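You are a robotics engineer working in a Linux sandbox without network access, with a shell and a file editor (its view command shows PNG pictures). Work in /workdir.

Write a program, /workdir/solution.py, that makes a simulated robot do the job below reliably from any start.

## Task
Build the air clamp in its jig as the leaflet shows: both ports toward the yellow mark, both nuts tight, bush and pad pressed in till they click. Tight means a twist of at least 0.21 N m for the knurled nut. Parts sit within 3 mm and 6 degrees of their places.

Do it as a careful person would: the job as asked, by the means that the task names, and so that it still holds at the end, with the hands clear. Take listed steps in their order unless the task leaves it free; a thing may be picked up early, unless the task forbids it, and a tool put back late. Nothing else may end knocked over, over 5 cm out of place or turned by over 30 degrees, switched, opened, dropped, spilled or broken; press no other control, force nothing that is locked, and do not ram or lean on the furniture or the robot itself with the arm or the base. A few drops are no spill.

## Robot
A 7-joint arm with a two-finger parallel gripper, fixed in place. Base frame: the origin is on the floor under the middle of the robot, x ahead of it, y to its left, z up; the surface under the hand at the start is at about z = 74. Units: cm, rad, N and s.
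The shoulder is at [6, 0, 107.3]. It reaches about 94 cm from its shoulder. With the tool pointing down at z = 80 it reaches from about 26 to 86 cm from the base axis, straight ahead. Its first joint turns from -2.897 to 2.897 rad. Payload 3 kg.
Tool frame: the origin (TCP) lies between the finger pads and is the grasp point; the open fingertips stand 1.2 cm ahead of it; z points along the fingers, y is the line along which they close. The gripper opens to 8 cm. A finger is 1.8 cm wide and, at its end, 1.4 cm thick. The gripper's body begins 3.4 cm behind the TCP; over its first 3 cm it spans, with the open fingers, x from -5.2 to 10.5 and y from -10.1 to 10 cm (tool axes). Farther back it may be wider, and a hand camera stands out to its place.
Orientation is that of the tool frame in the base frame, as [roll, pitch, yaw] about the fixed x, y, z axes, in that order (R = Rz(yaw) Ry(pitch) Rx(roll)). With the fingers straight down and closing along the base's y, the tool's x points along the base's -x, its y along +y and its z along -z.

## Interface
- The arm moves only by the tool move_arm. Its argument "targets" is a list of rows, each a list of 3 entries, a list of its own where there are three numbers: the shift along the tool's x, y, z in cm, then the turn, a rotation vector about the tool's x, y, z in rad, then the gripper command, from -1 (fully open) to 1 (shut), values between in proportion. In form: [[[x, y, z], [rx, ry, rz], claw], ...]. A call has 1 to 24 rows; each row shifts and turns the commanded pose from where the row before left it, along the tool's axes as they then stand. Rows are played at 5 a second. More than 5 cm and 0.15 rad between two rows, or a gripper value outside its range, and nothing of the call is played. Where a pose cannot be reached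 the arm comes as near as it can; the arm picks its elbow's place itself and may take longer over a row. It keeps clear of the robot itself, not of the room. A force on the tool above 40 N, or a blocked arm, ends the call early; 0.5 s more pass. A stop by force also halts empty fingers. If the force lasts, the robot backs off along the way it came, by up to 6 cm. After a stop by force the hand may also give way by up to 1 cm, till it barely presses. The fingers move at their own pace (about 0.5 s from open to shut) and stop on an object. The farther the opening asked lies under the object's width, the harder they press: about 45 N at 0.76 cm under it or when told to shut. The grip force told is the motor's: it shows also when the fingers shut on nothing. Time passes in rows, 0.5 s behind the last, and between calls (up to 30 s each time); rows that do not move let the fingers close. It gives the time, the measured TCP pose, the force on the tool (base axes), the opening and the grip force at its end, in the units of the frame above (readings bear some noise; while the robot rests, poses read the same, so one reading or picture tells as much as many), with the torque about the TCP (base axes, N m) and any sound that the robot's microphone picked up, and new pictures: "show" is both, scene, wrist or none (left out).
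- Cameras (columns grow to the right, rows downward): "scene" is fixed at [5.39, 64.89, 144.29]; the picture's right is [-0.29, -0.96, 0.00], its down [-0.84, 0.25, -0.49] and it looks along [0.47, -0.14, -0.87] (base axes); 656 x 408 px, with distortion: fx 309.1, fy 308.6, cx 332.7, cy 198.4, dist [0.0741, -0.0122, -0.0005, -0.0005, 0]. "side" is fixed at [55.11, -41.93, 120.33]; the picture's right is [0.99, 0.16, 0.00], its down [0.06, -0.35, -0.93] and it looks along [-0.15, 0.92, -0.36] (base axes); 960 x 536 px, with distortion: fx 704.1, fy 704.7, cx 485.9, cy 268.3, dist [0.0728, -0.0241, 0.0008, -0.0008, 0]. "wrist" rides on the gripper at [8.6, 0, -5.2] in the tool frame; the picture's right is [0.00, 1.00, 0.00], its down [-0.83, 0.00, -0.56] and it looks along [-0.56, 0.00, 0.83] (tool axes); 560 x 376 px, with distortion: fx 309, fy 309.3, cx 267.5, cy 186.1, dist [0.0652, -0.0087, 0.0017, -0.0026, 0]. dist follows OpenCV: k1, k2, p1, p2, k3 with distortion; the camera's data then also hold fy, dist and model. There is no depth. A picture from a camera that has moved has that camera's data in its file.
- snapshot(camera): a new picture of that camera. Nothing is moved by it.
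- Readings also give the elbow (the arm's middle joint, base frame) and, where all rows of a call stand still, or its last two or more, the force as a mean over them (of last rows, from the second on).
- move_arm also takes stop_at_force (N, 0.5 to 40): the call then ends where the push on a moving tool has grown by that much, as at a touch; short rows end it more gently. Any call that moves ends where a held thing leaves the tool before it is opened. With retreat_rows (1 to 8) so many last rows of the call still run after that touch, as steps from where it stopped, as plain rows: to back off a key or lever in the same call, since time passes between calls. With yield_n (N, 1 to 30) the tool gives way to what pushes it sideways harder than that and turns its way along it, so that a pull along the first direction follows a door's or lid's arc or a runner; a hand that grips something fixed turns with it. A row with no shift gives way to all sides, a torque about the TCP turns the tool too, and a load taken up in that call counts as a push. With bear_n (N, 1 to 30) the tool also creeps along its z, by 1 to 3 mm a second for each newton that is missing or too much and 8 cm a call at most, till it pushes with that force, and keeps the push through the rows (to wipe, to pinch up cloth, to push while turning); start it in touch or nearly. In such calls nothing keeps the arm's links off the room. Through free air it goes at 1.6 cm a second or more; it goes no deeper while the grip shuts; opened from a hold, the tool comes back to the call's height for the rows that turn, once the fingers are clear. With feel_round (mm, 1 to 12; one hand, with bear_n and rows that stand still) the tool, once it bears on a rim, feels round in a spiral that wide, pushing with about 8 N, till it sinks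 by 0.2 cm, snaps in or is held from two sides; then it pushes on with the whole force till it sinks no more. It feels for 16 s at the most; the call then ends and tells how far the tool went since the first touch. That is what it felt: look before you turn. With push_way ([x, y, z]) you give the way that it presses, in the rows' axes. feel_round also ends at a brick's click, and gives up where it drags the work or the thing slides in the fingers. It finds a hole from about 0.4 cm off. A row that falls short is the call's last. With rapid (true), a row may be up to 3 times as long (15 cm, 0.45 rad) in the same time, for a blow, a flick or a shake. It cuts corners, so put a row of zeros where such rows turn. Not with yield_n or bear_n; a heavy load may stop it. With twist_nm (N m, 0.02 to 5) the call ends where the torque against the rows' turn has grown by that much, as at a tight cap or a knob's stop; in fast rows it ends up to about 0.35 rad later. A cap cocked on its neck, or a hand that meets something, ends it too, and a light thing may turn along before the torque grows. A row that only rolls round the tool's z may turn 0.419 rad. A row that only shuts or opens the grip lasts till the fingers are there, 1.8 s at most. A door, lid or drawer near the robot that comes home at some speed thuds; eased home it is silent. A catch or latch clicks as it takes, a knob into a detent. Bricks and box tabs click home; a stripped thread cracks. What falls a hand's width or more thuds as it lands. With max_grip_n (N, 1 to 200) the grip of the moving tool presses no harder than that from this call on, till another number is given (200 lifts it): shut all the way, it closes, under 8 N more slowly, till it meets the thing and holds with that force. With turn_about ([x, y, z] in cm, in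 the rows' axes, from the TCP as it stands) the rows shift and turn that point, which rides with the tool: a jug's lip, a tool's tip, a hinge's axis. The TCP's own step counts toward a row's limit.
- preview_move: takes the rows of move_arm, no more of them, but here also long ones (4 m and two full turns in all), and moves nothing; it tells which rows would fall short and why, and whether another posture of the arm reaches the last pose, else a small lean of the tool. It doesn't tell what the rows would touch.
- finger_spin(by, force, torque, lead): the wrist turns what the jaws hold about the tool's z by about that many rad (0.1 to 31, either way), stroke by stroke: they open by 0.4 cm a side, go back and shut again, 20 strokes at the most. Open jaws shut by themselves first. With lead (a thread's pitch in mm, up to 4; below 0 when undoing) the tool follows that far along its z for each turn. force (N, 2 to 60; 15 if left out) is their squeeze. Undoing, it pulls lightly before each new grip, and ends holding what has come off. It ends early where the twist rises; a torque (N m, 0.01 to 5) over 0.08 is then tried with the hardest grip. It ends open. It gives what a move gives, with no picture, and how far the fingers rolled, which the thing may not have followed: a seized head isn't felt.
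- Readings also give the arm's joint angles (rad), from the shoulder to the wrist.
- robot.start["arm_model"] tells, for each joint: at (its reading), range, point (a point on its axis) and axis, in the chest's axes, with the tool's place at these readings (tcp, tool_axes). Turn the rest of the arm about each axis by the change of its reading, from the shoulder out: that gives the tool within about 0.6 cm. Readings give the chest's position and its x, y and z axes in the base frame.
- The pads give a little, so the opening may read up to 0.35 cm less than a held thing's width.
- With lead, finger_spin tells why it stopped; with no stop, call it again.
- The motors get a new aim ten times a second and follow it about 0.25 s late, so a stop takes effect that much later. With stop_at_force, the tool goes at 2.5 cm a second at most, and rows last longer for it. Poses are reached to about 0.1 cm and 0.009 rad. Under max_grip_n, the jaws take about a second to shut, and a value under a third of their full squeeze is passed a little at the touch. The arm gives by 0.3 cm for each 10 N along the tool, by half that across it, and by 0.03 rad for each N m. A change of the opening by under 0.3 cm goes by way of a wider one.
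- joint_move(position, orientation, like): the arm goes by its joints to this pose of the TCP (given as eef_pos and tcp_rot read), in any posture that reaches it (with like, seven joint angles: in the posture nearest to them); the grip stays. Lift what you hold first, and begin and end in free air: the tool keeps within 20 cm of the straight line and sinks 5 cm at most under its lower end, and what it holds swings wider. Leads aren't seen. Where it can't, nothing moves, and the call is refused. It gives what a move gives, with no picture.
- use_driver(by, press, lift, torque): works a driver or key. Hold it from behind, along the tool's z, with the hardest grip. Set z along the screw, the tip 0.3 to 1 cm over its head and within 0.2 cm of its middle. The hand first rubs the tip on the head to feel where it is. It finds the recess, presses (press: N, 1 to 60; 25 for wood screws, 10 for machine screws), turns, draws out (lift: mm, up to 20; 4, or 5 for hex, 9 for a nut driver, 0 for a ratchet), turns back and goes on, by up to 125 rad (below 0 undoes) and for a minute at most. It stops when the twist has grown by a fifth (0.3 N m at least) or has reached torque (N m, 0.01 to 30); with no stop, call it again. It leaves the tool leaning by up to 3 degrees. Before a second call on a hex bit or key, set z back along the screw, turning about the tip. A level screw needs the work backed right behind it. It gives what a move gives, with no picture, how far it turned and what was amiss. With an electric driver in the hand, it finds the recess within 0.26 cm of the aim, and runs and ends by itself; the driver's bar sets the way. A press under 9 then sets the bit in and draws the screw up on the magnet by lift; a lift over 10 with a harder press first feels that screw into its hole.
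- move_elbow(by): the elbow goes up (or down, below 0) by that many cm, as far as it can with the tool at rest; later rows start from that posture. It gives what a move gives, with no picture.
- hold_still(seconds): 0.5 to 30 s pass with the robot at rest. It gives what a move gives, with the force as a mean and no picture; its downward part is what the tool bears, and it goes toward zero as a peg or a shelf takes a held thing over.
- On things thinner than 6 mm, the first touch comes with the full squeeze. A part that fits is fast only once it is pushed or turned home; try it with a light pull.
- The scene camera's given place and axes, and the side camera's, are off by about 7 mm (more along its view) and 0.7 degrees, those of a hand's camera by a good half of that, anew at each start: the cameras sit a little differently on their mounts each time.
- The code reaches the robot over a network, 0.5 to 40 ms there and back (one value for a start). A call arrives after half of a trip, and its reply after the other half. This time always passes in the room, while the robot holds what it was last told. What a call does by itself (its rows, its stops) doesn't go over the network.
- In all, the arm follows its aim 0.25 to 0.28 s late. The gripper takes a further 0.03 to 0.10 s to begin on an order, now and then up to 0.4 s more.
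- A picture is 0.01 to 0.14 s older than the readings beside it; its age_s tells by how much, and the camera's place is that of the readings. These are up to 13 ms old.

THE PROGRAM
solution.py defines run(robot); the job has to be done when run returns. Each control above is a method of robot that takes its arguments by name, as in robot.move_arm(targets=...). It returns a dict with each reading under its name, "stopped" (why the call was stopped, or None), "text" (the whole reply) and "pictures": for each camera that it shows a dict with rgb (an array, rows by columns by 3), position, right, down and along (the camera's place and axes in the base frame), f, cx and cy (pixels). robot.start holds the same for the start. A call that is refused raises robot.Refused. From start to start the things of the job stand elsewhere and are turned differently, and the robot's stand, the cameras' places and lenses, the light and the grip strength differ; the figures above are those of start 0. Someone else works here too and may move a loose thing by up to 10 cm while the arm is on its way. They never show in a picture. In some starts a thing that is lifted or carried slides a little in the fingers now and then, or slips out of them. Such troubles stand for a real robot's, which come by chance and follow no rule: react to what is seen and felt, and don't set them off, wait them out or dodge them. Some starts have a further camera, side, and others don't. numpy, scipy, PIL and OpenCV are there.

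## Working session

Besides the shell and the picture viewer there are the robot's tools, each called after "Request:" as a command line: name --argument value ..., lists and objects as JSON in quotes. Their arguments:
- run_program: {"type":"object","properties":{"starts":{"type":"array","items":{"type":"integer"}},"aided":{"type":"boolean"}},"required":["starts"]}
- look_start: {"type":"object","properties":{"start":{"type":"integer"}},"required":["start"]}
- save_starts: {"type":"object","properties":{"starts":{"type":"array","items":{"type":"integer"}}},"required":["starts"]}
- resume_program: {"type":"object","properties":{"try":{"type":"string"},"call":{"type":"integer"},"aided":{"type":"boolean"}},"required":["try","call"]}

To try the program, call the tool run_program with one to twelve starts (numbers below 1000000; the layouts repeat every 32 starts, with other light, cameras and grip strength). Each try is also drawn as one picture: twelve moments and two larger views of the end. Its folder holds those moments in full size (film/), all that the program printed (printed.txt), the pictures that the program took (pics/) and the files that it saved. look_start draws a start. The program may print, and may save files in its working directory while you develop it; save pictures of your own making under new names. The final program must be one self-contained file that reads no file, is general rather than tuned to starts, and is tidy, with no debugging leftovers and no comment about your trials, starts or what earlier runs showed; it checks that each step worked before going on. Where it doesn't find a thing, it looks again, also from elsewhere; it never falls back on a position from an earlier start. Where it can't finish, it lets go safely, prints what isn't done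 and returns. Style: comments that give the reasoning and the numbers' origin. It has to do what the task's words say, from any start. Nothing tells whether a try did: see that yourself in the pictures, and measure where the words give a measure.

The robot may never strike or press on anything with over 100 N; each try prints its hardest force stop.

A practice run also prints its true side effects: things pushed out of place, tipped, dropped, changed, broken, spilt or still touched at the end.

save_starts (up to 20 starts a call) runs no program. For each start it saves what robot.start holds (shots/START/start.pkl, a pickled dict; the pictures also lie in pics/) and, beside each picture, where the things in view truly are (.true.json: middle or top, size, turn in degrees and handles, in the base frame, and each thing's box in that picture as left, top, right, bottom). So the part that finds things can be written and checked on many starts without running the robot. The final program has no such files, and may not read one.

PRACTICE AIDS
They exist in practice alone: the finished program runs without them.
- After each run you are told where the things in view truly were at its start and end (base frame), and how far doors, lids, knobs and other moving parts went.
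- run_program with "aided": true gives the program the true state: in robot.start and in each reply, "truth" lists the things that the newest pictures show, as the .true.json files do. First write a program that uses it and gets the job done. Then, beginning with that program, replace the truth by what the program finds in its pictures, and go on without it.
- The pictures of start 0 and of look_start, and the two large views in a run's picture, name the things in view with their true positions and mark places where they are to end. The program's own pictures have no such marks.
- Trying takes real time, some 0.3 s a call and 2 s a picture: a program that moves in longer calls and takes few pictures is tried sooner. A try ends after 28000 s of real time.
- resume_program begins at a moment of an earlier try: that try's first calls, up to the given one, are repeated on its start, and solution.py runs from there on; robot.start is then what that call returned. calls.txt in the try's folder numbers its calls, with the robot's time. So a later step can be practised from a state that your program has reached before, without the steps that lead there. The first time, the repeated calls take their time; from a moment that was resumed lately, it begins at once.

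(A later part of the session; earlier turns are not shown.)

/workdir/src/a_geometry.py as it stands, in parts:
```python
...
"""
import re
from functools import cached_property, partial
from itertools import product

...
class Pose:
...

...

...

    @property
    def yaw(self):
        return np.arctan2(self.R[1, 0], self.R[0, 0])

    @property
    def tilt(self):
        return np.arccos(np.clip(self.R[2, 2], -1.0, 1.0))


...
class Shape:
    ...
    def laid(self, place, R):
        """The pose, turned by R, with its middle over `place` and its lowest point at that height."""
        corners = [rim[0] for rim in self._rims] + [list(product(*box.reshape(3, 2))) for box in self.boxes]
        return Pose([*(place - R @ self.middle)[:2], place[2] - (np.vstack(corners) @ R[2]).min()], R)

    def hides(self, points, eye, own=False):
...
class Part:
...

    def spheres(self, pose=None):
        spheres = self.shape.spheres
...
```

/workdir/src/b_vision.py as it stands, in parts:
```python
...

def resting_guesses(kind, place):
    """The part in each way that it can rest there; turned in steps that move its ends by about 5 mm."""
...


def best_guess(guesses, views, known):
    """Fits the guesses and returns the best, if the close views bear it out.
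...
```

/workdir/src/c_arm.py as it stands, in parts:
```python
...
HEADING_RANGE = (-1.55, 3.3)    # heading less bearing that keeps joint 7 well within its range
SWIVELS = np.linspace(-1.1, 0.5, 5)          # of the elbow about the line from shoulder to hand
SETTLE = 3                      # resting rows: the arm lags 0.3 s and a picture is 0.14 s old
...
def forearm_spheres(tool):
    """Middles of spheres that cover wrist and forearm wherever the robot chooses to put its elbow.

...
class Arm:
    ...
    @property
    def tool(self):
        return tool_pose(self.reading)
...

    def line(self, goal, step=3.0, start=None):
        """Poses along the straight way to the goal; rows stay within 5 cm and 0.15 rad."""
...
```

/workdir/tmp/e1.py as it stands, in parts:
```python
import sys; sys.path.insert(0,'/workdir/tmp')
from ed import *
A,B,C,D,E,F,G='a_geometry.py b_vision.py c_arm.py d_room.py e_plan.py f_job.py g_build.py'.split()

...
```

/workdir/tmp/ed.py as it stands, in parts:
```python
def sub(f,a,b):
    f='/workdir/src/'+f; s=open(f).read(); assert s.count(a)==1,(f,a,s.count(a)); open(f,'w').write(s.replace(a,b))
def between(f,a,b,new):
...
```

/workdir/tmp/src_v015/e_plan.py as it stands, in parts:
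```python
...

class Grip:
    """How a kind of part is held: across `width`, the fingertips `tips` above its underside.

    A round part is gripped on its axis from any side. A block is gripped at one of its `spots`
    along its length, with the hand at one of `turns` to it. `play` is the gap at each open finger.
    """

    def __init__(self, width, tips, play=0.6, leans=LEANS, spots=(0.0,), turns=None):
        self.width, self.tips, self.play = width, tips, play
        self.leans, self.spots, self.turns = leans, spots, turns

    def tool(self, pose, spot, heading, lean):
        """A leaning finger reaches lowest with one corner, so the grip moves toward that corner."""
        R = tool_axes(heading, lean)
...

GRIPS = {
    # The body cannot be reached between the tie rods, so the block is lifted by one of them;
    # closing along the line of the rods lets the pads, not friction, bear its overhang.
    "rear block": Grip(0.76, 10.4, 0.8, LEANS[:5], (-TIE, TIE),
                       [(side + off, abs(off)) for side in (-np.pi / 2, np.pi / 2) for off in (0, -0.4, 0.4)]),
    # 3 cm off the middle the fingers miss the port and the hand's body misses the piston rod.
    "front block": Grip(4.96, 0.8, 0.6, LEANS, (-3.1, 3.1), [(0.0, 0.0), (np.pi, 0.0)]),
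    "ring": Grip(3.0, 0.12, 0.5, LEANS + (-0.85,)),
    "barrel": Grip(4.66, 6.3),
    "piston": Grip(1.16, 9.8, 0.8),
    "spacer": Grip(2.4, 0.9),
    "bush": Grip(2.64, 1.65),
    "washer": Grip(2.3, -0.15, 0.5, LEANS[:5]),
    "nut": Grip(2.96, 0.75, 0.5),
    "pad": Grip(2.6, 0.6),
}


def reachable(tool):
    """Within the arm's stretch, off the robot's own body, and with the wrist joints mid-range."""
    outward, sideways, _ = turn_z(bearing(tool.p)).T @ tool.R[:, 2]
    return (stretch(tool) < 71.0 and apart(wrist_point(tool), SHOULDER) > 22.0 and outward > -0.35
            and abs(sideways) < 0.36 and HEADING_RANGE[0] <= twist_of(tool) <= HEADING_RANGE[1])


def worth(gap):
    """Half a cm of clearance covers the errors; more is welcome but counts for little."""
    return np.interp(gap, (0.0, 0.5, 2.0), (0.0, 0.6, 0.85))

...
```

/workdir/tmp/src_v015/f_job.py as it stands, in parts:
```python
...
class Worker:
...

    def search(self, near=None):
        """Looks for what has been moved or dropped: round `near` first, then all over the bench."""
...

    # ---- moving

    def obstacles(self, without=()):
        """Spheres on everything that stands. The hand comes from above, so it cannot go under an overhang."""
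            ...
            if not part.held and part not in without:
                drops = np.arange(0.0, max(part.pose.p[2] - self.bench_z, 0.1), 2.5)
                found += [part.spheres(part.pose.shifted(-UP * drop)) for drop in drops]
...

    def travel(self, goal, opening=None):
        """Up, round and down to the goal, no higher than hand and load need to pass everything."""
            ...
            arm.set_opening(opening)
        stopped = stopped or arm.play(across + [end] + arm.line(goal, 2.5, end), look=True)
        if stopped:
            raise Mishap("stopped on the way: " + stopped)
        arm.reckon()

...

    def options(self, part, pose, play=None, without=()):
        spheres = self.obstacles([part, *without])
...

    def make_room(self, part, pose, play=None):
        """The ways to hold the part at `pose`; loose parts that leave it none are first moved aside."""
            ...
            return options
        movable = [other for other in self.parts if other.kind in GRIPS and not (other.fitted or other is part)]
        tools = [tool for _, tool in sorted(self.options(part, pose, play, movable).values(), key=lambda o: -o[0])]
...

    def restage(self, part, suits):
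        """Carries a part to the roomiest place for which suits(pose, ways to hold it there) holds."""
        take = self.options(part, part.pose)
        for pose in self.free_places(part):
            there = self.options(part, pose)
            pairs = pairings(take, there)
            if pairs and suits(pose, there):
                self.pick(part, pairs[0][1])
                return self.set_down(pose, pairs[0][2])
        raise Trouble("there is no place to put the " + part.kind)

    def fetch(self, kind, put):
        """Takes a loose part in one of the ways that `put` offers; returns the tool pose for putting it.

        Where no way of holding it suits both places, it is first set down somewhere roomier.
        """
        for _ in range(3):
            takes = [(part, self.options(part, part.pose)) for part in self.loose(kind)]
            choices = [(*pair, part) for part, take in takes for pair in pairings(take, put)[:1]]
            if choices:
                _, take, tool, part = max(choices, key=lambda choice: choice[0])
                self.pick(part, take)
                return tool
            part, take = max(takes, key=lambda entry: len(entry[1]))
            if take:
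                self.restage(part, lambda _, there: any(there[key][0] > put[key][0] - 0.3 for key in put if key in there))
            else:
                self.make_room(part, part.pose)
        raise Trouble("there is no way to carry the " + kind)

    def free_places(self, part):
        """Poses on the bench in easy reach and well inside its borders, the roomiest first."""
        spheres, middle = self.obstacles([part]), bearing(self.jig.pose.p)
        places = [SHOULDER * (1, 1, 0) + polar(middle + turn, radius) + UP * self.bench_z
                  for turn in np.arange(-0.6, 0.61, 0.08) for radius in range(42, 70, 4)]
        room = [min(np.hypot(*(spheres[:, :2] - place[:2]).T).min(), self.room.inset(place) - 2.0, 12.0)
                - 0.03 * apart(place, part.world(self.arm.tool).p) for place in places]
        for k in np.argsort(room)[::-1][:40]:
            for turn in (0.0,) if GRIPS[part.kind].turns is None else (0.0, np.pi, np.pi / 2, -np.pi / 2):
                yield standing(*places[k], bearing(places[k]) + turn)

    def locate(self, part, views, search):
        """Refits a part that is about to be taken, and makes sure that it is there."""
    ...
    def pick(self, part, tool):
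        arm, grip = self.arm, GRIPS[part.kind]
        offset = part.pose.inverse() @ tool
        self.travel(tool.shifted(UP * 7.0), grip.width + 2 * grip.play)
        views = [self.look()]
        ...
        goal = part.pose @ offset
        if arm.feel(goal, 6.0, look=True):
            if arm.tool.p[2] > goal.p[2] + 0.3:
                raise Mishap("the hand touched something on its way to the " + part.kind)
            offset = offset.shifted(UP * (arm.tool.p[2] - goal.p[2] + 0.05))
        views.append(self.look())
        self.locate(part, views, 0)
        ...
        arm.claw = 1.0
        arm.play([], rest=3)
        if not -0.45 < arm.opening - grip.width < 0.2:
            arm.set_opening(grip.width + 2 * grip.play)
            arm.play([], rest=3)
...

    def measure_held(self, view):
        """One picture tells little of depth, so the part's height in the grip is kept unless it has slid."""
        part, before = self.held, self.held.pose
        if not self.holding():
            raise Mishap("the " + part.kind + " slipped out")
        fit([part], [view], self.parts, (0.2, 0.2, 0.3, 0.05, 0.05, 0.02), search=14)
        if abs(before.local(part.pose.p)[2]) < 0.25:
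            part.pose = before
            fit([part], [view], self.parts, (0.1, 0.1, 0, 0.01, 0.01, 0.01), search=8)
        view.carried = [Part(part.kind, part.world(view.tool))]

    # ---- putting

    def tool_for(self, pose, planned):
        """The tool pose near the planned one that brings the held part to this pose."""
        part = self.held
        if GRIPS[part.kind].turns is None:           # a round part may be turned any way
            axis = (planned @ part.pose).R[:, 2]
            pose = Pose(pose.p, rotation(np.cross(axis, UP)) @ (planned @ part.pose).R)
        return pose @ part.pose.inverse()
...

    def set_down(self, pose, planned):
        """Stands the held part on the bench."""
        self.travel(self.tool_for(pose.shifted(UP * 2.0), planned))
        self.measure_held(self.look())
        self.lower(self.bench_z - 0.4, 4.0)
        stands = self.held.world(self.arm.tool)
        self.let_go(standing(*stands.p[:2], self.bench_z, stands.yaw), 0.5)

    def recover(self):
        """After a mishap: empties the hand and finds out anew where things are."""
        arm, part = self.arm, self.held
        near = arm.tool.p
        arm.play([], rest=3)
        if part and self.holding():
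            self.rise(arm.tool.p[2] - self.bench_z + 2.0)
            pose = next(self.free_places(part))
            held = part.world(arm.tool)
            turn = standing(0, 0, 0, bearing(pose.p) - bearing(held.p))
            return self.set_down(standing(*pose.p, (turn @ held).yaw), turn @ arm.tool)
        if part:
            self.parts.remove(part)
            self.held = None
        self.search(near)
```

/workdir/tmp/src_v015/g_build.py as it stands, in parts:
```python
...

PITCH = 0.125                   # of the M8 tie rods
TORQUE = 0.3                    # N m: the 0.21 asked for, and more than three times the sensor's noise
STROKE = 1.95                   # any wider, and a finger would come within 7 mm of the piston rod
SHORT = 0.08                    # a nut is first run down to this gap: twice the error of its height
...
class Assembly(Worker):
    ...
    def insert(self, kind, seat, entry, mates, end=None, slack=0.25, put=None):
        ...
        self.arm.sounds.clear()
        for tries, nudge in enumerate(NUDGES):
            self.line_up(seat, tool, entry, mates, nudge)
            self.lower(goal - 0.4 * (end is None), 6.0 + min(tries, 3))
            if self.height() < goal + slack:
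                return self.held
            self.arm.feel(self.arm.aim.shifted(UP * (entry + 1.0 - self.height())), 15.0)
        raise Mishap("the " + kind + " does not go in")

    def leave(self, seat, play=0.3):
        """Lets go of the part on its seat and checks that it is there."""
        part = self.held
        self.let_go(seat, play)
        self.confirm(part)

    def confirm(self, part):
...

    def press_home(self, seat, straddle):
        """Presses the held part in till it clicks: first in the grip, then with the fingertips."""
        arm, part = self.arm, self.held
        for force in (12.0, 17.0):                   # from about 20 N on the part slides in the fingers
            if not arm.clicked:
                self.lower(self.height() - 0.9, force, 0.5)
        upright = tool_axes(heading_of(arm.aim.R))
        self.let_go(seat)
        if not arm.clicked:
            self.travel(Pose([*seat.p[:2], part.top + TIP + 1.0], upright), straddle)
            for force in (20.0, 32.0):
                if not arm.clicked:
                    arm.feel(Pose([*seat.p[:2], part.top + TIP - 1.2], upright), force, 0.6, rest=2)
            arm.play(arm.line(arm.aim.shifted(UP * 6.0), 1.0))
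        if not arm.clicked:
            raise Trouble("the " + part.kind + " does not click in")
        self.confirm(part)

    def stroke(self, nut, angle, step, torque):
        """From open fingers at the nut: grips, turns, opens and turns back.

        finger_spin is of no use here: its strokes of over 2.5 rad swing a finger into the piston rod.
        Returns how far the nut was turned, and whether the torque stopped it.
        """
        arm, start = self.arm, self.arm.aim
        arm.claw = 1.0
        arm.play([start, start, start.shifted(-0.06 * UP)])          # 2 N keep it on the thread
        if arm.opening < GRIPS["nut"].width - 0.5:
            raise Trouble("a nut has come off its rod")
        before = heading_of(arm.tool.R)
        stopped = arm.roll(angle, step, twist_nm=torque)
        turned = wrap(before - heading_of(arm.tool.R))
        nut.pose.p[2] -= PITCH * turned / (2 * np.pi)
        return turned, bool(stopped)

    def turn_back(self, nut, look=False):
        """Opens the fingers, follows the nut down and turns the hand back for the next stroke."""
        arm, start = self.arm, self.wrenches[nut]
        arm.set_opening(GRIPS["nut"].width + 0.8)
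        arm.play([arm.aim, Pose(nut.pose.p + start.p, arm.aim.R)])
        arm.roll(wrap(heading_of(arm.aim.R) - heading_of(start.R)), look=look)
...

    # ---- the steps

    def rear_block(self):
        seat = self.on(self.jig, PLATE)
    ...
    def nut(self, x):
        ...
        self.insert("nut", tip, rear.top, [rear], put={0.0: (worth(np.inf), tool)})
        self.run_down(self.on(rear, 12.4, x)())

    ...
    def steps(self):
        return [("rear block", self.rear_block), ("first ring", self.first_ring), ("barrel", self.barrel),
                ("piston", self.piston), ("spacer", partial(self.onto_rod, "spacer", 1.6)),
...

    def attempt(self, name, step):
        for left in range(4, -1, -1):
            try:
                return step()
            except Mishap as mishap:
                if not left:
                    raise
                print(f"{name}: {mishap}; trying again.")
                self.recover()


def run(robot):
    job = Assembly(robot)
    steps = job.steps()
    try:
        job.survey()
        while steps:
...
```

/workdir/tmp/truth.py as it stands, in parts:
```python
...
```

```bash
cd /workdir; cat > tmp/e2.py <<'E'
import sys; sys.path.insert(0,'/workdir/tmp')
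from ed import *
A,B,C,D,E,F,G='a_geometry.py b_vision.py c_arm.py d_room.py e_plan.py f_job.py g_build.py'.split()
sub(C,'''SWIVELS = np.linspace(-1.1, 0.5, 5)          # of the elbow about the line from shoulder to hand''',
'''SWIVELS = np.linspace(-0.5, 0.5, 5)          # of a raised elbow, about the line from shoulder to hand''')
sub(C,'''cover wrist and forearm wherever the robot chooses to put its elbow.''','''cover wrist and forearm, for each place that the elbow may take.''')
sub(C,'''    def line(self, goal''','''    def raise_elbow(self):
        """The elbow stays where the last swing left it, maybe far out to a side; it belongs on top."""
        side = polar(bearing(self.tool.apply((0, 0, -20.7))) + np.pi / 2)
        if abs((self.reading["elbow"] - SHOULDER) @ side) > 7.0:     # 0.3 rad of swivel
            self.reading = self.robot.move_elbow(by=20.0)

    def line(self, goal''')

# ---- planning
between(E,'class Grip:','    def tool(self','''class Grip:
    """How a kind of part is held: across `width`, the fingertips `tips` above its underside.

    A round part is gripped on its axis from any side. A block is gripped at one of its `spots`
    along its length, with the hand at one of `turns` to it. `play` is the gap at each open finger.
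    A part that has fallen over is gripped at `waist` along its axis.
    """

    def __init__(self, width, tips, play=0.6, leans=LEANS, spots=(0.0,), turns=None, waist=None):
        self.width, self.tips, self.play, self.waist = width, tips, play, waist
        self.leans, self.spots, self.turns = leans, spots, turns

''')
between(E,'GRIPS = {','def worth','''GRIPS = {
    # The body cannot be reached between the tie rods, so the block is lifted by one of them;
    # closing along the line of the rods lets the pads, not friction, bear its overhang.
    "rear block": Grip(0.76, 10.4, 0.8, LEANS[:5], (-TIE, TIE),
                       [(side + off, abs(off)) for side in (-np.pi / 2, np.pi / 2) for off in (0, -0.4, 0.4)]),
    # 3 cm off the middle the fingers miss the port and the hand's body misses the piston rod.
    "front block": Grip(4.96, 0.8, 0.6, LEANS, (-3.1, 3.1), [(0.0, 0.0), (np.pi, 0.0)]),
    # Only a hand that leans far gets down between the tie rods.
    "ring": Grip(3.0, 0.12, 0.5, LEANS + (-0.85,), waist=0.4),
    "barrel": Grip(4.66, 6.3, waist=6.0),
    "piston": Grip(1.16, 9.8, 0.8, waist=5.0),
    "spacer": Grip(2.4, 0.9, waist=1.3),
    "bush": Grip(2.64, 1.65, waist=1.85),
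    "washer": Grip(2.3, 0.07, 0.5, LEANS[:5]),
    "nut": Grip(2.96, 0.75, 0.5, waist=1.35),
    "pad": Grip(2.6, 0.6, waist=1.3),
}


def reachable(tool):
    """Within the arm's stretch, off the robot's own body, and with the wrist joints mid-range."""
    outward, sideways, _ = turn_z(bearing(tool.p)).T @ tool.R[:, 2]
    spare = 0.3 * (outward > 0.6)                    # pointing far out, joint 5 takes over part of the turn
    return (stretch(tool) < 71.0 and apart(wrist_point(tool), SHOULDER) > 22.0 and abs(sideways) < 0.47
            and HEADING_RANGE[0] <= twist_of(tool) <= HEADING_RANGE[1] + spare)


''')
open('/workdir/src/'+E,'a').write('''

def cross_grips(part, spheres, bench_z):
    """Tool poses, with merits, that take a fallen round part across its axis at all kinds of lean."""
    grip, axis, own = GRIPS[part.kind], part.pose.R[:, 2], part.spheres()
    sides = 12 if part.pose.tilt > OVER - 0.1 else 2
    for heading in np.arctan2(axis[1], axis[0]) + 2 * np.pi * np.arange(sides) / sides:
        for lean in (-0.88, -0.6, -0.3, 0.0, 0.25, 0.46):            # the ends: plug or camera just off the bench
            R = tool_axes(heading, lean)
            tool = Pose(part.pose.apply(UP * grip.waist) - 0.55 * R[:, 2], R)      # in the pads' front half
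            tool = tool.shifted(UP * max(own[:, 2].min() + 0.1 - tips_height(tool), 0.0))
            gap = clearance(tool, grip.width + 2 * grip.play, spheres, bench_z, own) if reachable(tool) else 0.0
            if gap > TIGHT:
                yield worth(gap), tool


def landing(part, holds, places, spheres, bench_z):
    """The best way to put a part down, as near upright as it will go: (hold, its pose, tool).

    `holds` are poses of the part in the hand, with merits. Leaning the hand the other way tips the part
    by up to 1.3 rad at bench level, and one let go within 0.33 rad of a rest drops into that.
    """
    ways = []
    for (merit, hold), lean in product(holds, np.arange(-1.2, 0.5, 0.04)):
        tilt = Pose(R=tool_axes(0.0, lean) @ hold.R).tilt
        rest = min(RESTS.get(part.kind, (0,)), key=lambda rest: abs(rest - tilt))
        if abs(rest - tilt) < 0.33:
            ways.append((rest + 2 * abs(rest - tilt) - 0.4 * merit, hold, lean))
    for _, hold, lean in sorted(ways, key=lambda way: way[0]):
        for place, twist in product(places, (0.0, 0.5, -0.5, 2.7, np.pi)):
            pose = part.shape.laid(place, tool_axes(bearing(place) + twist, lean) @ hold.R)
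            tool = pose @ hold.inverse()
            drop = UP * max(bench_z + 0.05 - tips_height(tool), 0.0)             # the fingertips may get there first
            tool = tool.shifted(drop)
            if drop[2] > 0.9 or tool.apply(HAND_CORNERS)[:, 2].min() < bench_z + TIGHT:
                break
            if reachable(tool) and clearance(tool, 8.0, spheres, bench_z, part.spheres(pose.shifted(drop))) > TIGHT:
                return hold, pose.shifted(drop), tool
    raise Trouble("there is no way to put the " + part.kind + " down")
''')

# ---- handling
between(F,'    def search(self','    # ---- moving','''    def floors(self):
        """The level faces of jig and clamp that a dropped part may come to lie on: (height, test for points)."""
        def over(part, box):
            return lambda points: (np.abs(part.pose.local(points)[..., :2]) < box[1:4:2]).all(-1)

        faces = [(part, part.shape.boxes[-1 if part is self.jig else 0]) for part in self.parts
                 if part.fitted and len(part.shape.boxes)]
        return [(part.pose.p[2] + box[5], over(part, box)) for part, box in faces]

    def on_bench(self, points):
        return (self.room.inset(points) > 0.7) & ~self.floors()[0][1](points)

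    def views_of(self, point, nearest):
        """Views of a point from three sides, each from as near as the hand has room."""
        spheres, views = self.obstacles(), []
        for twist in (-1.0, 0.9, 2.8):
            tools = (self.aimed_at(point, twist, lean, distance)
                     for distance in np.arange(nearest, 50.0, 3.0) for lean in (0.0, -0.3, 0.3))
            tool = next((t for t in tools if reachable(t) and clearance(t, 8.0, spheres, self.bench_z) > 2.0), None)
            if tool:
                self.travel(tool, 8.0)
                views.append(self.look())
        return views

    def examine(self, guess):
        """Finds out from close by whether a round part is about there, and how it lies."""
        kind, floor = guess.kind, guess.spheres()[:, 2].min()
        self.parts.append(guess)                     # the hand has to keep off it
        views = self.views_of(guess.middle, 20.0 + guess.shape.reach)
        self.parts.remove(guess)
        plan = Plan(guess.middle, 3.0 + guess.shape.reach, 0.15)
        places = stray_places(kind, views, plan, floor, self.parts, lambda points: self.room.inset(points) > 0.5)
        guesses = [guess] + [part for place in places[:1] for part in resting_guesses(kind, place)]
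        part = best_guess(guesses, views, self.parts)
        if part:
            self.parts.append(part)
        return part

    def search(self, near=None):
        """Looks for what has been moved or dropped: round `near`, all over the bench, on the jig, and again."""
        self.rise(CLEAR_Z)
        for shift in (None, 0.0, "jig", 1.0, -1.0)[near is None:]:
            floors, half = [(self.bench_z, self.on_bench)], 50.0
            if shift is None:
                radius = np.clip(apart(near, SHOULDER) - 6.0, 38.0, 66.0)
                views = [self.look_from(self.over(bearing(near) + side / radius, radius - back, CLEAR_Z))
                         for side, back in ((-11.0, 0.0), (0.0, 6.0), (11.0, 0.0))]
            elif shift == "jig":
                views, floors, half = self.views_of(self.jig.pose.p + UP * 5.0, 30.0), self.floors(), 12.0
            else:
                views = self.overview(shift)
            self.parts = [part for part in self.parts if not self.gone(part, views)]
            plan = Plan(self.jig.pose.p, half, 0.15)
            self.parts += find_parts([kind for kind in self.missing() if kind not in RESTS], views, plan,
                                     self.bench_z, self.parts)
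            for kind, (floor, allowed) in product(set(self.missing()) & set(RESTS), floors):
                guesses = find_parts([kind], views, plan, floor, self.parts) if floor == self.bench_z else []
                guesses += [Part(kind, Pose(place)) for place in stray_places(kind, views, plan, floor, self.parts, allowed)[:2]]
                for guess in guesses:
                    if kind in self.missing():
                        self.examine(guess)
            self.rise(CLEAR_Z)
            if not self.missing():
                return self.follow_holder()
        raise Trouble("not found: " + ", ".join(self.missing()))

''')
sub(F,'''        stopped = stopped or arm.play(across + [end] + arm.line(goal, 2.5, end), look=True)
        if stopped:
            raise Mishap("stopped on the way: " + stopped)
''','''        stopped = stopped or arm.play(across, rest=1)
        if not stopped:
            arm.raise_elbow()
            stopped = arm.play(arm.line(goal, 2.5), look=True)
        if stopped or arm.leaning:
            raise Mishap("stopped on the way: " + (stopped or "the arm touched something"))
''')
between(F,'    def restage(self','    def fetch','''    def restage(self, part, suits):
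        """Carries a part to the roomiest place for which suits(pose, ways to hold it there) holds."""
        take = self.options(part, part.pose)
        turns = (0.0,) if GRIPS[part.kind].turns is None else (0.0, np.pi, np.pi / 2, -np.pi / 2)
        for place, turn in product(self.free_places(part)[:40], turns):
            pose = standing(*place, bearing(place) + turn)
            there = self.options(part, pose)
            pairs = pairings(take, there)
            if pairs and suits(pose, there):
                self.pick(part, pairs[0][1])
                return self.set_down(pose, pairs[0][2])
        raise Trouble("there is no place to put the " + part.kind)

    def stand_up(self, part):
        """Tips a fallen part toward upright; one that lies upside down needs this twice."""
        spheres = self.obstacles([part])
        holds = [(merit, tool.inverse() @ part.pose) for merit, tool in cross_grips(part, spheres, self.bench_z)]
        hold, pose, tool = landing(part, holds, self.free_places(part)[:12], spheres, self.bench_z)
        self.pick(part, part.pose @ hold.inverse())
        self.set_down(pose, tool)
        self.settle(part)

    def settle(self, part):
        """A round part that was let go askew is looked at anew: it may have dropped either way, or rolled."""
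        if part.kind in RESTS:
            self.parts.remove(part)
            tilt = min(RESTS[part.kind], key=lambda rest: abs(rest - part.pose.tilt))
            if not self.examine(resting(part.kind, np.r_[part.middle[:2], self.bench_z], tilt, part.azimuth)):
                self.search(part.pose.p)

''')
between(F,'    def free_places','    def locate','''    def free_places(self, part):
        """Places on the bench in easy reach and well inside its borders, the roomiest first."""
        spheres, middle = self.obstacles([part]), bearing(self.jig.pose.p)
        places = [SHOULDER * (1, 1, 0) + polar(middle + turn, radius) + UP * self.bench_z
                  for turn in np.arange(-0.6, 0.61, 0.08) for radius in range(42, 70, 4)]
        room = [min(np.hypot(*(spheres[:, :2] - place[:2]).T).min(), self.room.inset(place) - 2.0, 12.0)
                - 0.03 * apart(place, part.world(self.arm.tool).p) for place in places]
        return [places[k] for k in np.argsort(room)[::-1]]

''')
sub(F,'''        offset = part.pose.inverse() @ tool
''','''        offset = part.pose.inverse() @ tool.shifted(-0.22 * UP * bool(part.peg))     # room for a deeper grip
''')
sub(F,'''        if arm.feel(goal, 6.0, look=True):
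            if arm.tool.p[2] > goal.p[2] + 0.3:
                raise Mishap("the hand touched something on its way to the " + part.kind)
            offset = offset.shifted(UP * (arm.tool.p[2] - goal.p[2] + 0.05))
''','''        if arm.feel(goal, 6.0, look=True) or arm.leaning:
            if arm.tool.p[2] > goal.p[2] + 0.3 or arm.leaning:
                raise Mishap("the arm touched something on its way to the " + part.kind)
            offset = part.pose.inverse() @ Pose([*goal.p[:2], arm.tool.p[2] + 0.05], goal.R)
''')
sub(F,'''            arm.play([], rest=3)
            raise Mishap("the fingers missed''','''            arm.play([], rest=3)
            self.parts.remove(part)
            raise Mishap("the fingers missed''')
sub(F,'''            pose = Pose(pose.p, rotation(np.cross(axis, UP)) @ (planned @ part.pose).R)''',
'''            pose = Pose(pose.p, rotation(np.cross(axis, pose.R[:, 2])) @ (planned @ part.pose).R)''')
between(F,'    def set_down',None,'''    def set_down(self, pose, planned):
        """Puts the held part on the bench."""
        self.travel(self.tool_for(pose.shifted(UP * 2.0), planned))
        self.measure_held(self.look())
        self.lower(pose.p[2] - 0.4, 4.0)
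        self.let_go(Pose([*self.held.world(self.arm.tool).p[:2], pose.p[2]], pose.R), 0.5)

    def empty_hand(self):
        """Puts down what the hand still holds; what has slipped out counts as missing."""
        arm, part = self.arm, self.held
        arm.play([], rest=3)
        if part and self.holding():
            _, pose, tool = landing(part, [(0.0, part.pose)], self.free_places(part)[:12], self.obstacles(), self.bench_z)
            self.set_down(pose, tool)
            self.settle(part)
        elif part:
            self.parts.remove(part)
            self.held = None

    def recover(self):
        """After a mishap: empties the hand, finds out anew where things are and stands up what has fallen."""
        near = self.arm.tool.p
        self.empty_hand()
        self.search(near)
        for _ in range(6):
            fallen = [part for part in self.parts if part.pose.tilt > 0.3]
            if not fallen:
                return
            self.stand_up(fallen[0])
        raise Trouble("a fallen part does not stay upright")
''')
sub(A,'''    def spheres(self, pose=None):''','''    @property
    def azimuth(self):
        """The way that its axis points when it lies."""
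        return np.arctan2(self.pose.R[1, 2], self.pose.R[0, 2])

    def spheres(self, pose=None):''')
sub(E,'''    grip, axis, own = GRIPS[part.kind], part.pose.R[:, 2], part.spheres()''','''    grip, own = GRIPS[part.kind], part.spheres()''')
sub(E,'''np.arctan2(axis[1], axis[0]) + 2''','''part.azimuth + 2''')
between(B,'def resting_guesses','def best_guess','''def resting(kind, place, tilt, azimuth):
    return Part(kind, SHAPES[kind].laid(place, turn_z(azimuth) @ rotation([0.0, tilt, 0.0])))


def resting_guesses(kind, place):
    """The part in each way that it can rest there; turned in steps that move its ends by about 8 mm."""
    count = int(8 * SHAPES[kind].reach)
    return [resting(kind, place, tilt, 2 * np.pi * k / count)
            for tilt in RESTS[kind] for k in range(1 if tilt in (0, OVER) else count)]


''')
sub(A,'''        corners = [rim[0] for rim in self._rims] + [list(product(*box.reshape(3, 2))) for box in self.boxes]
        return Pose([*(place - R @ self.middle)[:2], place[2] - (np.vstack(corners) @ R[2]).min()], R)
''','''        return Pose([*(place - R @ self.middle)[:2], place[2] + self.depth(R)], R)

    def depth(self, R):
        """How far it reaches below its origin when it is turned by R."""
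        corners = [rim[0] for rim in self._rims] + [list(product(*box.reshape(3, 2))) for box in self.boxes]
        return -(np.vstack(corners) @ R[2]).min()
''')
sub(A,'''    @property
    def middle(self):''','''    @property
    def floor(self):
        return self.pose.p[2] - self.shape.depth(self.pose.R)

    @property
    def middle(self):''')
sub(E,'own[:, 2].min() + 0.1','part.floor + 0.1')
sub(F,'guess.kind, guess.spheres()[:, 2].min()','guess.kind, guess.floor')
sub(F,'max(part.pose.p[2] - self.bench_z, 0.1)','max(part.floor - self.bench_z, 0.1)')

# ---- steps
between(G,'    def attempt(self',None,'''    def attempt(self, name, step):
        for tries in range(7):
            try:
                if tries:
                    self.recover()
                return step()
            except Mishap as mishap:
                print(f"{name}: {mishap}.")
        raise Trouble("it went wrong too often")

    def withdraw(self):
        """Leaves nothing in the fingers and takes the hand clear of everything."""
        arm = self.arm
        with suppress(Trouble):
            self.empty_hand()
        if self.held:                                # no good place was found: it is lowered where it is
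            self.lower(self.bench_z - 0.4, 4.0, 2.5)
        arm.set_opening(min(arm.opening + 0.8, 8.0))
        arm.play([], rest=3)
        self.rise(CLEAR_Z)


def run(robot):
    job = Assembly(robot)
    steps = job.steps()
    try:
        job.survey()
        while steps:
            job.attempt(*steps[0])
            steps.pop(0)
    except Trouble as trouble:
        print(f"Stopped: {trouble}. Not done: {', '.join(name for name, _ in steps)}.")
    job.withdraw()
''')
sub(A,'''import re
''','''import re
from contextlib import suppress
''')
E
python3 tmp/e2.py; cd tmp; python3 - <<'E'
s=open('w3.py').read()
a=s.index('    views,parts=survey'); b=s.index("    for p in parts: p.pose.p[2]=74.0")
s=s[:a]+"""    views,parts=survey(g,s)
    class R: start=pickle.load(open(f'/workdir/runs/007_start{s}/log.pkl','rb'))[3][0]
    parts=[p for p in parts if p.kind in('jig','holder')]
    j=Assembly(R); j.parts=parts; j.jig=[p for p in parts if p.kind=='jig'][0]; j.jig.fitted=True; j.bench_z=74.0
    for k,c,y in true_parts(s):
        if k!='washer': parts.append(Part(k,standing(*c,y)))
"""+s[b:]
s=s[:s.index("if __name__")]+"""if __name__=='__main__':
  for s in range(32,48):
    t=time.time(); j=job(s); print(s,j.jig.pose.p[:2],plan_all(j),round(time.time()-t),flush=True)
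"""
open('w3.py','w').write(s)
E
python3 w3.py
```

```text
32 [49.86 42.06] ['move nut [second nut]'] 20
33 [56.94 35.  ] [] 16
34 [56.94 42.06] [] 20
35 [49.87 42.06] [] 19
36 [53.4  38.53] ['move ring [first ring]'] 24
37 [60.46 31.46] ['move piston [first ring]'] 22
38 [46.32 45.59] ['move barrel', 'move ring [first ring]'] 24
39 [53.41 38.53] [] 21
40 [49.86 42.06] [] 18
41 [49.87 49.13] ['move front block [front block]', 'FAIL first nut: there is no room for the hand at the nut'] 18
42 [46.34 45.59] [] 20
43 [28.64 56.22] [] 24
44 [56.92 42.08] ['move piston [first ring]'] 29
45 [46.33 45.61] [] 23
46 [49.85 42.08] ['move barrel [first ring]', 'move nut [second nut]'] 21
47 [56.94 42.04] [] 13
```

```bash
cd /workdir/tmp; cat > w5.py <<'E'
from w3 import *
j=job(41); print(plan_all(j)); J=standing(*j.jig.pose.p[:2],0,j.jig.pose.yaw)
for p in j.loose('nut'):
    print(J.local(p.pose.p),apart(p.pose.p,SHOULDER)); sp=j.obstacles([p])
    for lean in (0,-.15,.15,-.3,.3):
        r=[(round(clearance(t,4,sp,74,p.spheres()),2),round(twist_of(t),2),round(clearance(t,4,j.room.spheres,74),2),round(stretch(t),1)) for k,t,c in GRIPS['nut'].ways(p.pose) if k==lean and reachable(t)]
        print(lean,np.array(sorted(r)[-3:]).tolist())
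print([(p.kind,J.local(p.pose.p)) for p in j.parts if not p.fitted])
E
python3 w5.py
```

```text
['move front block [front block]', 'FAIL first nut: there is no room for the hand at the nut']
[-1.94 15.41 74.  ] 81.37272270238965
0 []
-0.15 [[-0.18, 3.3, 0.57, 70.6], [-0.09, 2.95, 0.55, 70.7], [0.11, 2.78, 0.62, 70.8]]
0.15 [[-0.05, 0.33, 2.81, 70.8], [0.11, -0.37, 3.38, 70.8], [0.17, 0.51, 1.67, 71.0]]
-0.3 [[-1.8, 2.6, 2.59, 69.0], [-0.95, 2.43, 2.2, 69.6], [0.04, 2.25, 1.17, 70.3]]
0.3 [[-0.79, 0.86, 0.63, 70.1], [-0.05, 1.03, -0.05, 70.9], [0.04, -0.89, 1.17, 70.3]]
[-6.04  5.65 74.  ] 72.08134293976494
0 [[-1.16, 3.16, 5.35, 64.2], [-1.03, -0.15, 5.35, 64.2], [-1.03, 2.99, 5.35, 64.2]]
-0.15 [[-0.69, -0.15, 5.12, 67.1], [-0.57, 1.07, 5.12, 65.6], [-0.55, -0.33, 5.12, 67.0]]
0.15 [[-0.96, 3.16, 4.61, 67.1], [-0.89, 2.99, 4.61, 67.1], [-0.55, 2.81, 4.61, 67.0]]
-0.3 [[-0.37, 1.42, 4.79, 65.4], [-0.15, -0.33, 4.79, 70.0], [-0.08, 1.24, 4.79, 66.4]]
0.3 [[-0.26, 2.81, 2.98, 70.0], [-0.22, 2.99, 2.98, 70.3], [-0.2, 3.16, 2.98, 70.4]]
[('holder', array([ 7.19, 13.14, 74.  ])), ('pad', array([ -1.09, -19.66,  74.  ])), ('nut', array([-1.94, 15.41, 74.  ])), ('nut', array([-6.04,  5.65, 74.  ]))]
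```

```bash
cd /workdir/tmp; python3 - <<'E'
from common import *
for t in truth(9): print(t['name'],t['centre'],t['foot_top_z'])
n0,jp,jy,log=pickle.load(open('/workdir/runs/007_start41/log.pkl','rb')); print(jp,jy,len(log))
montage([log[k]['pictures']['wrist']['rgb'] for k in (-5,-4,-3,-1)],2,'o.png',1.0)
E
```

```text
rear end block [34.9, 79.7, 80.6] [74.0, 87.2]
buffer ring [25.1, 66.1, 74.4] [74.0, 74.8]
cylinder barrel [69.6, 44.5, 78.0] [74.0, 82.0]
piston rod [31.9, 42.3, 80.3] [74.0, 86.6]
stroke spacer [56.0, 26.6, 75.0] [74.0, 76.0]
buffer ring [39.2, 63.0, 74.4] [74.0, 74.8]
front end block [71.2, 28.0, 75.3] [74.0, 76.6]
flat washer [63.1, 55.2, 76.0] [75.8, 76.2]
flat washer [65.4, 51.5, 76.0] [75.8, 76.2]
rod bush [58.8, 39.5, 75.1] [74.0, 76.3]
pressure pad [35.2, 36.0, 75.0] [74.0, 76.0]
knurled nut [59.4, 61.4, 74.9] [74.0, 75.8]
knurled nut [49.6, 57.4, 74.9] [73.9, 76.0]
[49.74 48.95 74.38] -0.7828629868286316 13
```

View /workdir/tmp/o.png

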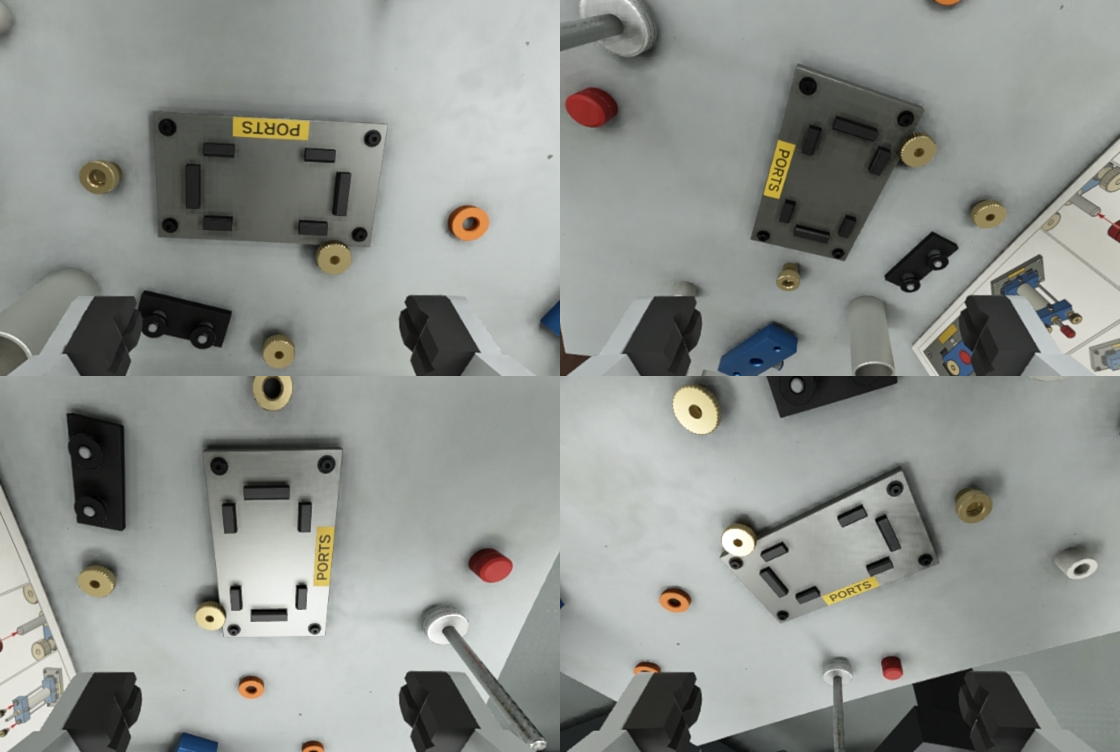

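```bash
cd /workdir; for s in 44 45 46 47; do awk '/^> confirm/{c=1} c&&/fit v/{print $2,$3,$4,$(NF)} /^> (attempt|pick)/{c=0}' runs/015_start$s/log.txt | sed 's/ (.* / /' | awk '{printf "%s %s %s; ", $1,$2,$NF}'; echo; done; grep -h "grasp_force" runs/015_start4*/calls.txt | head -3; python3 - <<'E'
import pickle,glob
for f in sorted(glob.glob('runs/01[2-5]*/log.pkl')):
    try: L=pickle.load(open(f,'rb'))
    except: continue
    print(f,max(v['reading']['grasp_force'] for v in L['views']))
E
```

```text
v20/1 rear 0.78/0.93; v32/1 ring 0.85/0.86; v38/1 barrel 0.85/0.88; v44/1 piston 0.69/0.48; v50/1 spacer 1.00/0.02; v51/2 spacer 0.68/0.42; v57/1 ring 1.00/0.13; v58/2 ring 0.77/0.58; v70/1 front 0.88/0.80; v76/1 bush 0.97/0.36; v88/1 washer 0.89/0.41; v94/1 washer 0.84/0.42; v109/1 nut 0.93/1.00; v123/1 nut 0.92/1.00; v131/1 pad 0.85/1.00; 
v18/1 rear 0.80/0.93; v24/1 ring 0.95/0.75; v30/1 barrel 0.83/0.87; v36/1 piston 0.71/0.49; v42/1 spacer 1.00/0.09; v43/2 spacer 0.37/0.42; v49/1 ring 0.93/0.16; v50/2 ring 0.67/0.57; v62/1 front 0.90/0.80; v68/1 bush 0.94/0.35; v74/1 washer 0.92/0.41; v80/1 washer 0.82/0.42; v94/1 nut 0.91/1.00; v108/1 nut 0.86/1.00; v119/1 pad 0.79/1.00; 
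v18/1 rear 0.82/0.92; v28/1 ring 0.89/0.87; v34/1 barrel 0.84/1.00; v40/1 piston 0.74/0.49; v51/1 spacer 0.75/0.13; v52/2 spacer 0.50/0.41; v58/1 ring 1.00/0.14; v59/2 ring 0.79/0.58; v67/1 front 1.00/0.70; v73/1 bush 0.97/0.35; v79/1 washer 0.86/0.48; v85/1 washer 0.86/0.40; v100/1 nut 0.88/1.00; v119/1 nut 0.90/1.00; v125/1 pad 0.94/1.00; 
v20/1 rear 0.80/0.93; v26/1 ring 0.94/0.83; v32/1 barrel 0.78/0.88; v38/1 piston 0.68/0.49; v44/1 spacer 1.00/0.10; v45/2 spacer 0.73/0.41; v51/1 ring 1.00/0.13; v52/2 ring 0.75/0.58; v58/1 front 0.99/0.72; v64/1 bush 1.00/0.35; v70/1 washer 0.90/0.43; v76/1 washer 0.84/0.41; v98/1 nut 0.85/1.00; 
runs/012_start32/log.pkl 40.7
runs/012_start35/log.pkl 21.6
runs/013_start32/log.pkl 40.7
runs/014_start44/log.pkl 31.2
runs/014_start45/log.pkl 34.6
runs/014_start46/log.pkl 40.3
runs/014_start47/log.pkl 40.6
runs/015_start44/log.pkl 31.6
runs/015_start45/log.pkl 34.9
runs/015_start46/log.pkl 40.5
runs/015_start47/log.pkl 40.5
```

```bash
cd /workdir; cat > tmp/e3.py <<'E'
import sys; sys.path.insert(0,'/workdir/tmp')
from ed import *
A,B,C,D,E,F,G='a_geometry.py b_vision.py c_arm.py d_room.py e_plan.py f_job.py g_build.py'.split()
sub(E,'''"nut": Grip(2.96, 0.75, 0.5, waist=1.35),''','''"nut": Grip(2.96, 1.1, 0.5, waist=1.35),         # the fingertips stay above the jig's plate and the bush''')
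between(F,'    def obstacles(self','    def travel','''    def obstacles(self, without=(), extra=()):
        """Spheres on everything that stands. The hand comes from above, so it cannot go under an overhang."""
        found = [self.room.spheres]
        for part in [*self.parts, *extra]:
            if not part.held and part not in without:
                drops = np.arange(0.0, max(part.floor - self.bench_z, 0.1), 2.5)
                found += [part.spheres(part.pose.shifted(-UP * drop)) for drop in drops]
        return np.vstack(found)

''')
between(F,'    def options(self','    def make_room','''    def options(self, part, pose, play=None, without=(), extra=()):
        spheres = self.obstacles([part, *without], extra)
        return grip_options(part, pose, play or GRIPS[part.kind].play, spheres, self.bench_z)

    def movable(self):
        return [part for part in self.parts if part.kind in GRIPS and not part.fitted]

''')
sub(F,'''[other for other in self.parts if other.kind in GRIPS and not (other.fitted or other is part)]''','''[other for other in self.movable() if other is not part]''')
between(F,'    def measure_held','    # ---- putting','''    def measure_held(self, view):
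        """One picture tells little of depth and tilt, so these are kept unless the part has plainly slid."""
        part, before = self.held, self.held.pose
        if not self.holding():
            raise Mishap("the " + part.kind + " slipped out")
        fit([part], [view], self.parts, (0.3, 0.3, 0.3, 0.1, 0.1, 0.02), search=16)
        slid, score = part.pose, support(part, [view], self.parts)[0]
        part.pose = before
        fit([part], [view], self.parts, (0.1, 0.1, 0, 0.01, 0.01, 0.01), search=8)
        gain = score - support(part, [view], self.parts)[0]
        if gain > (-0.03 if abs(before.local(slid.p)[2]) > 0.25 else 0.15):
            part.pose = slid
        view.carried = [Part(part.kind, part.world(view.tool))]
        if (before.inverse() @ part.pose).tilt > 0.1:
            raise Mishap("the " + part.kind + " has tipped in the fingers")

''')

between(G,'PITCH = ','STROKE = ','''PITCH = 0.125                   # of the M8 tie rods
SNUG, PROOF, TORQUE = 0.15, 0.22, 0.3        # N m: half way; just over the 0.21 asked for; that and a margin
''')
between(G,'        for tries, nudge in enumerate','    def leave','''        for tries, nudge in enumerate(NUDGES):
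            try:
                self.line_up(seat, tool, entry, mates, nudge)
                self.lower(goal - 0.4 * (end is None), 6.0 + min(tries, 3))
            except Mishap:
                if self.holding() or apart(self.held.world(self.arm.tool).p, seat().p) > 0.5:
                    raise
            # What slips out right over its place may have dropped in; the check that follows will tell.
            if self.height() < goal + slack or not self.holding():
                return
            self.arm.feel(self.arm.aim.shifted(UP * (entry + 1.0 - self.height())), 15.0)
        raise Mishap("the " + kind + " does not go in")

''')
between(G,'    def press_home','    # ---- the steps','''    def press_home(self, seat, straddle):
        """Presses the held part in till it clicks: first in the grip, then with the fingertips."""
        arm, part = self.arm, self.held
        for force in (12.0, 17.0):                   # from about 20 N on the part slides in the fingers
            if self.holding() and not arm.clicked:
                self.lower(self.height() - 0.9, force, 0.5)
        upright = tool_axes(heading_of(arm.aim.R))
        self.let_go(seat)
        if not arm.clicked:
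            self.travel(Pose([*seat.p[:2], part.top + TIP + 1.5], upright), straddle)
            for force in (20.0, 32.0):
                if not arm.clicked:
                    arm.feel(Pose([*seat.p[:2], part.top + TIP - 1.2], upright), force, 0.6, rest=2)
            arm.play(arm.line(arm.aim.shifted(UP * 6.0), 1.0))
        self.confirm(part)
        if not arm.clicked:
            raise Trouble("the " + part.kind + " does not click in")

    def stroke(self, angle, step, torque):
        """From open fingers at a nut: grips and turns. Returns how far, and whether the torque stopped it.

        finger_spin is of no use here: its strokes of over 2.5 rad swing a finger into the piston rod.
        """
        arm, start = self.arm, self.arm.aim
        arm.claw = 1.0
        arm.play([start, start, start.shifted(-0.06 * UP)])          # 2 N keep it on the thread
        if arm.opening < GRIPS["nut"].width - 0.5:
            raise Trouble("a nut has come off its rod")
        before = heading_of(arm.tool.R)
        stopped = arm.roll(angle, step, twist_nm=torque)
        return wrap(before - heading_of(arm.tool.R)), bool(stopped)

    def turn_back(self, nut, look):
        """Opens the fingers, follows the nut down and turns the hand back for the next stroke."""
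        arm, start = self.arm, self.wrenches[nut]
        arm.set_opening(GRIPS["nut"].width + 0.8)
        arm.play([arm.aim] + arm.line(Pose(nut.pose.p + start.p, arm.aim.R), 0.5))
        arm.roll(wrap(heading_of(arm.aim.R) - heading_of(start.R)), look=look)

    def run_down(self, tip, seat):
        """Starts the held nut on its thread and runs it down to just short of the washer."""
        arm, nut, held = self.arm, self.held, self.holding()
        self.wrenches[nut] = Pose(arm.tool.p - [*tip.p[:2], self.height()], arm.aim.R)
        nut.pose, nut.held, self.held = standing(*tip.p[:2], self.height() if held else tip.p[2]), False, None
        if held:
            arm.roll(STROKE, bear_n=3.0)
        for count in range(32):                      # 17 strokes do it if the thread catches at once
            self.turn_back(nut, look=count % 2 == 0)
            if count % 2 == 0:
                view, expected = self.look(), nut.pose.p[2]
                fit([nut], [view], self.parts, (0, 0, 0.2, 0, 0, 0), search=0, radii=(4, 3, 2, 1.5))
                if support(nut, [view], self.parts)[0] < 0.25:
                    self.parts.remove(nut)
                    raise Mishap("the nut has come off the rod")
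                if abs(nut.pose.p[2] - expected) < 0.05:             # averaging beats one picture's 0.2 mm
                    nut.pose.p[2] = (nut.pose.p[2] + 2 * expected) / 3
            left = (nut.pose.p[2] - seat.p[2] - SHORT) / PITCH * 2 * np.pi
            if left < 0.3:
                break
            turned, stopped = self.stroke(min(left, STROKE), 0.4, SNUG)
            nut.pose.p[2] -= PITCH * turned / (2 * np.pi)
            if stopped and left > 3 * STROKE:
                raise Trouble("a nut binds on its thread")
        else:
            raise Trouble("a nut does not run down")
        arm.play(arm.line(arm.aim.shifted(UP * 5.0), 1.0), look=True)
        self.confirm(nut)

    def wrench(self, nut, torque):
        """Gives a nut one stroke. Returns how far it turned till it met the torque; inf if it did not."""
        arm, start = self.arm, self.wrenches[nut].shifted(nut.pose.p)
        self.travel(start.shifted(UP * 4.0), GRIPS["nut"].width + 1.0)
        if arm.feel(start, 6.0, rest=1):
            raise Mishap("the hand touched something on its way to a nut")
        arm.trim(lambda: start.p - arm.tool.p, 0.08)
        # The torque rises by 0.5 N m per rad or more, and a stop takes 0.3 s: so, slowly.
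        turned, stopped = self.stroke(STROKE * 0.6, 0.05, torque)
        arm.set_opening(GRIPS["nut"].width + 1.0)
        arm.play([arm.aim] * 2 + arm.line(arm.aim.shifted(UP * 5.0), 1.5))
        return turned if stopped else np.inf

    def tighten(self):
        """Goes from nut to nut, a stroke each: one pulled down alone would tip the front block."""
        def both(torque):
            return max(self.wrench(nut, torque) for nut in self.wrenches if nut.fitted)

        if not any(both(SNUG) < np.inf for _ in range(12)):
            raise Trouble("the nuts do not come down")
        for rounds in range(6):
            if both(TORQUE) < 0.2:                   # each met it straight away
                return
            # A weak grip slips before the full torque; what it has reached is then put to the test.
            if rounds >= 2 and both(PROOF) < 0.6:
                return
        raise Trouble("the nuts do not come tight")

''')
sub(G,'''    def rear_block(self):''','''    def clear_site(self):
        """Moves away the parts that the hand could hardly get at once the clamp stands."""
        clamp = [Part(kind, self.jig.pose.shifted(UP * (PLATE + z)))
                 for kind, z in (("rear block", 0.0), ("barrel", 2.0), ("piston", 3.4), ("front block", 9.4))]

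        def ease(part, pose, extra):
            return max((merit for merit, _ in self.options(part, pose, None, self.movable(), extra).values()), default=-1)

        for part in self.movable():
            if part.kind != "rear block" and ease(part, part.pose, clamp) < min(0.3, ease(part, part.pose, ()) - 0.1):
                self.make_room(part, part.pose)
                self.restage(part, lambda pose, _: ease(part, pose, clamp) > 0.5)

    def rear_block(self):''')
sub(G,'''self.run_down(self.on(rear, 12.4, x)())''','''self.run_down(tip(), self.on(rear, 12.4, x)())''')
between(G,'        return [("rear block", self.rear_block)','    def attempt','''        return [("room round the jig", self.clear_site), ("rear block", self.rear_block),
                ("first ring", self.first_ring), ("barrel", self.barrel), ("piston", self.piston),
                ("spacer", partial(self.onto_rod, "spacer", 1.6)), ("second ring", partial(self.onto_rod, "ring", 3.6)),
                ("front block", self.front_block), ("bush", self.bush),
                ("first washer", partial(self.washer, -TIE)), ("second washer", partial(self.washer, TIE)),
                ("first nut", partial(self.nut, -TIE)), ("second nut", partial(self.nut, TIE)),
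                ("tightening", self.tighten), ("pad", self.pad)]

''')
Z='z_dev.py'
sub(Z,"'start_thread', 'right', 'make_room')","'make_room', 'examine', 'stand_up', 'wrench', 'empty_hand', 'withdraw')")
sub(Z,'''        if h or r is not None:''','''        if name == 'examine': _log('<', name, r and (r.kind, _pp(r.pose), 'tilt %.2f az %.2f' % (r.pose.tilt, r.azimuth)), 'v%d' % (len(_VIEWS) - 1))
        elif h or r is not None:''')
sub(Z,"if name != 'move_arm' or 'bear_n'","if name != 'move_arm' or 'bear_n'")
sub(Z,"            o = {a: b","            if name == 'move_elbow': _log('   elbow', _JOB[0].arm.reading['elbow'], '->', r['elbow'], r['joint angles'])\n            o = {a: b")
between(Z,'RESUME = None','    except Exception:','''DROPS = None
#DEV#
def _drop(j, kind, lean, height):
    part = j.loose(kind)[0]
    if getattr(j, '_done', None) == (kind, lean, height): return
    opts = j.make_room(part, part.pose)
    _, tool = max(opts.values(), key=lambda o: o[0])
    j.pick(part, tool)
    place = j.free_places(part)[0]
    R = tool_axes(bearing(place) + (0.3 if kind != 'pad' else 1.2), lean)
    pose = part.shape.laid(place + UP * height, R @ part.pose.R)
    j.travel(pose @ part.pose.inverse())
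    j.arm.set_opening(8.0); j.arm.play([], rest=4)
    j._done = (kind, lean, height)
    j.arm.play(j.arm.line(j.arm.aim.shifted(UP * 8.0)))
    j.parts.remove(part); j.held = None
    raise Mishap('dropped on purpose')
def run(robot):
    t0 = _time.process_time()
    try:
        if DROPS:
            Assembly.steps = lambda self: [('drop %s %s %s' % d, partial(_drop, self, *d)) for d in DROPS]
        _run(_Robot(robot))
''')
E
python3 tmp/e3.py; cat > mk.sh <<'E'
#!/bin/sh
# mk.sh [python line for the dev part]
cd /workdir && cat src/[a-g]_*.py > tmp/final.py && cat tmp/final.py src/z_dev.py | python3 -c "
import sys; print(sys.stdin.read().replace('#DEV#', sys.argv[1] if len(sys.argv) > 1 else ''), end='')" "$@" > solution.py && python3 -c "import solution" && python3 -m pyflakes tmp/final.py 2>/dev/null; true
E
./mk.sh; cd tmp; sed -i 's/for s in range(32,48)/for s in map(int,sys.argv[1:])/' w3.py; python3 w3.py 41 32 46 36 47
```

```text
41 [49.87 49.13] ['move nut [room round the jig]', 'move front block [front block]', 'move nut [second nut]'] 31
32 [49.86 42.06] ['move nut [second nut]'] 32
46 [49.85 42.08] ['move barrel [first ring]', 'move nut [second nut]'] 34
36 [53.4  38.53] ['move ring [first ring]'] 29
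47 [56.94 42.04] [] 22
```

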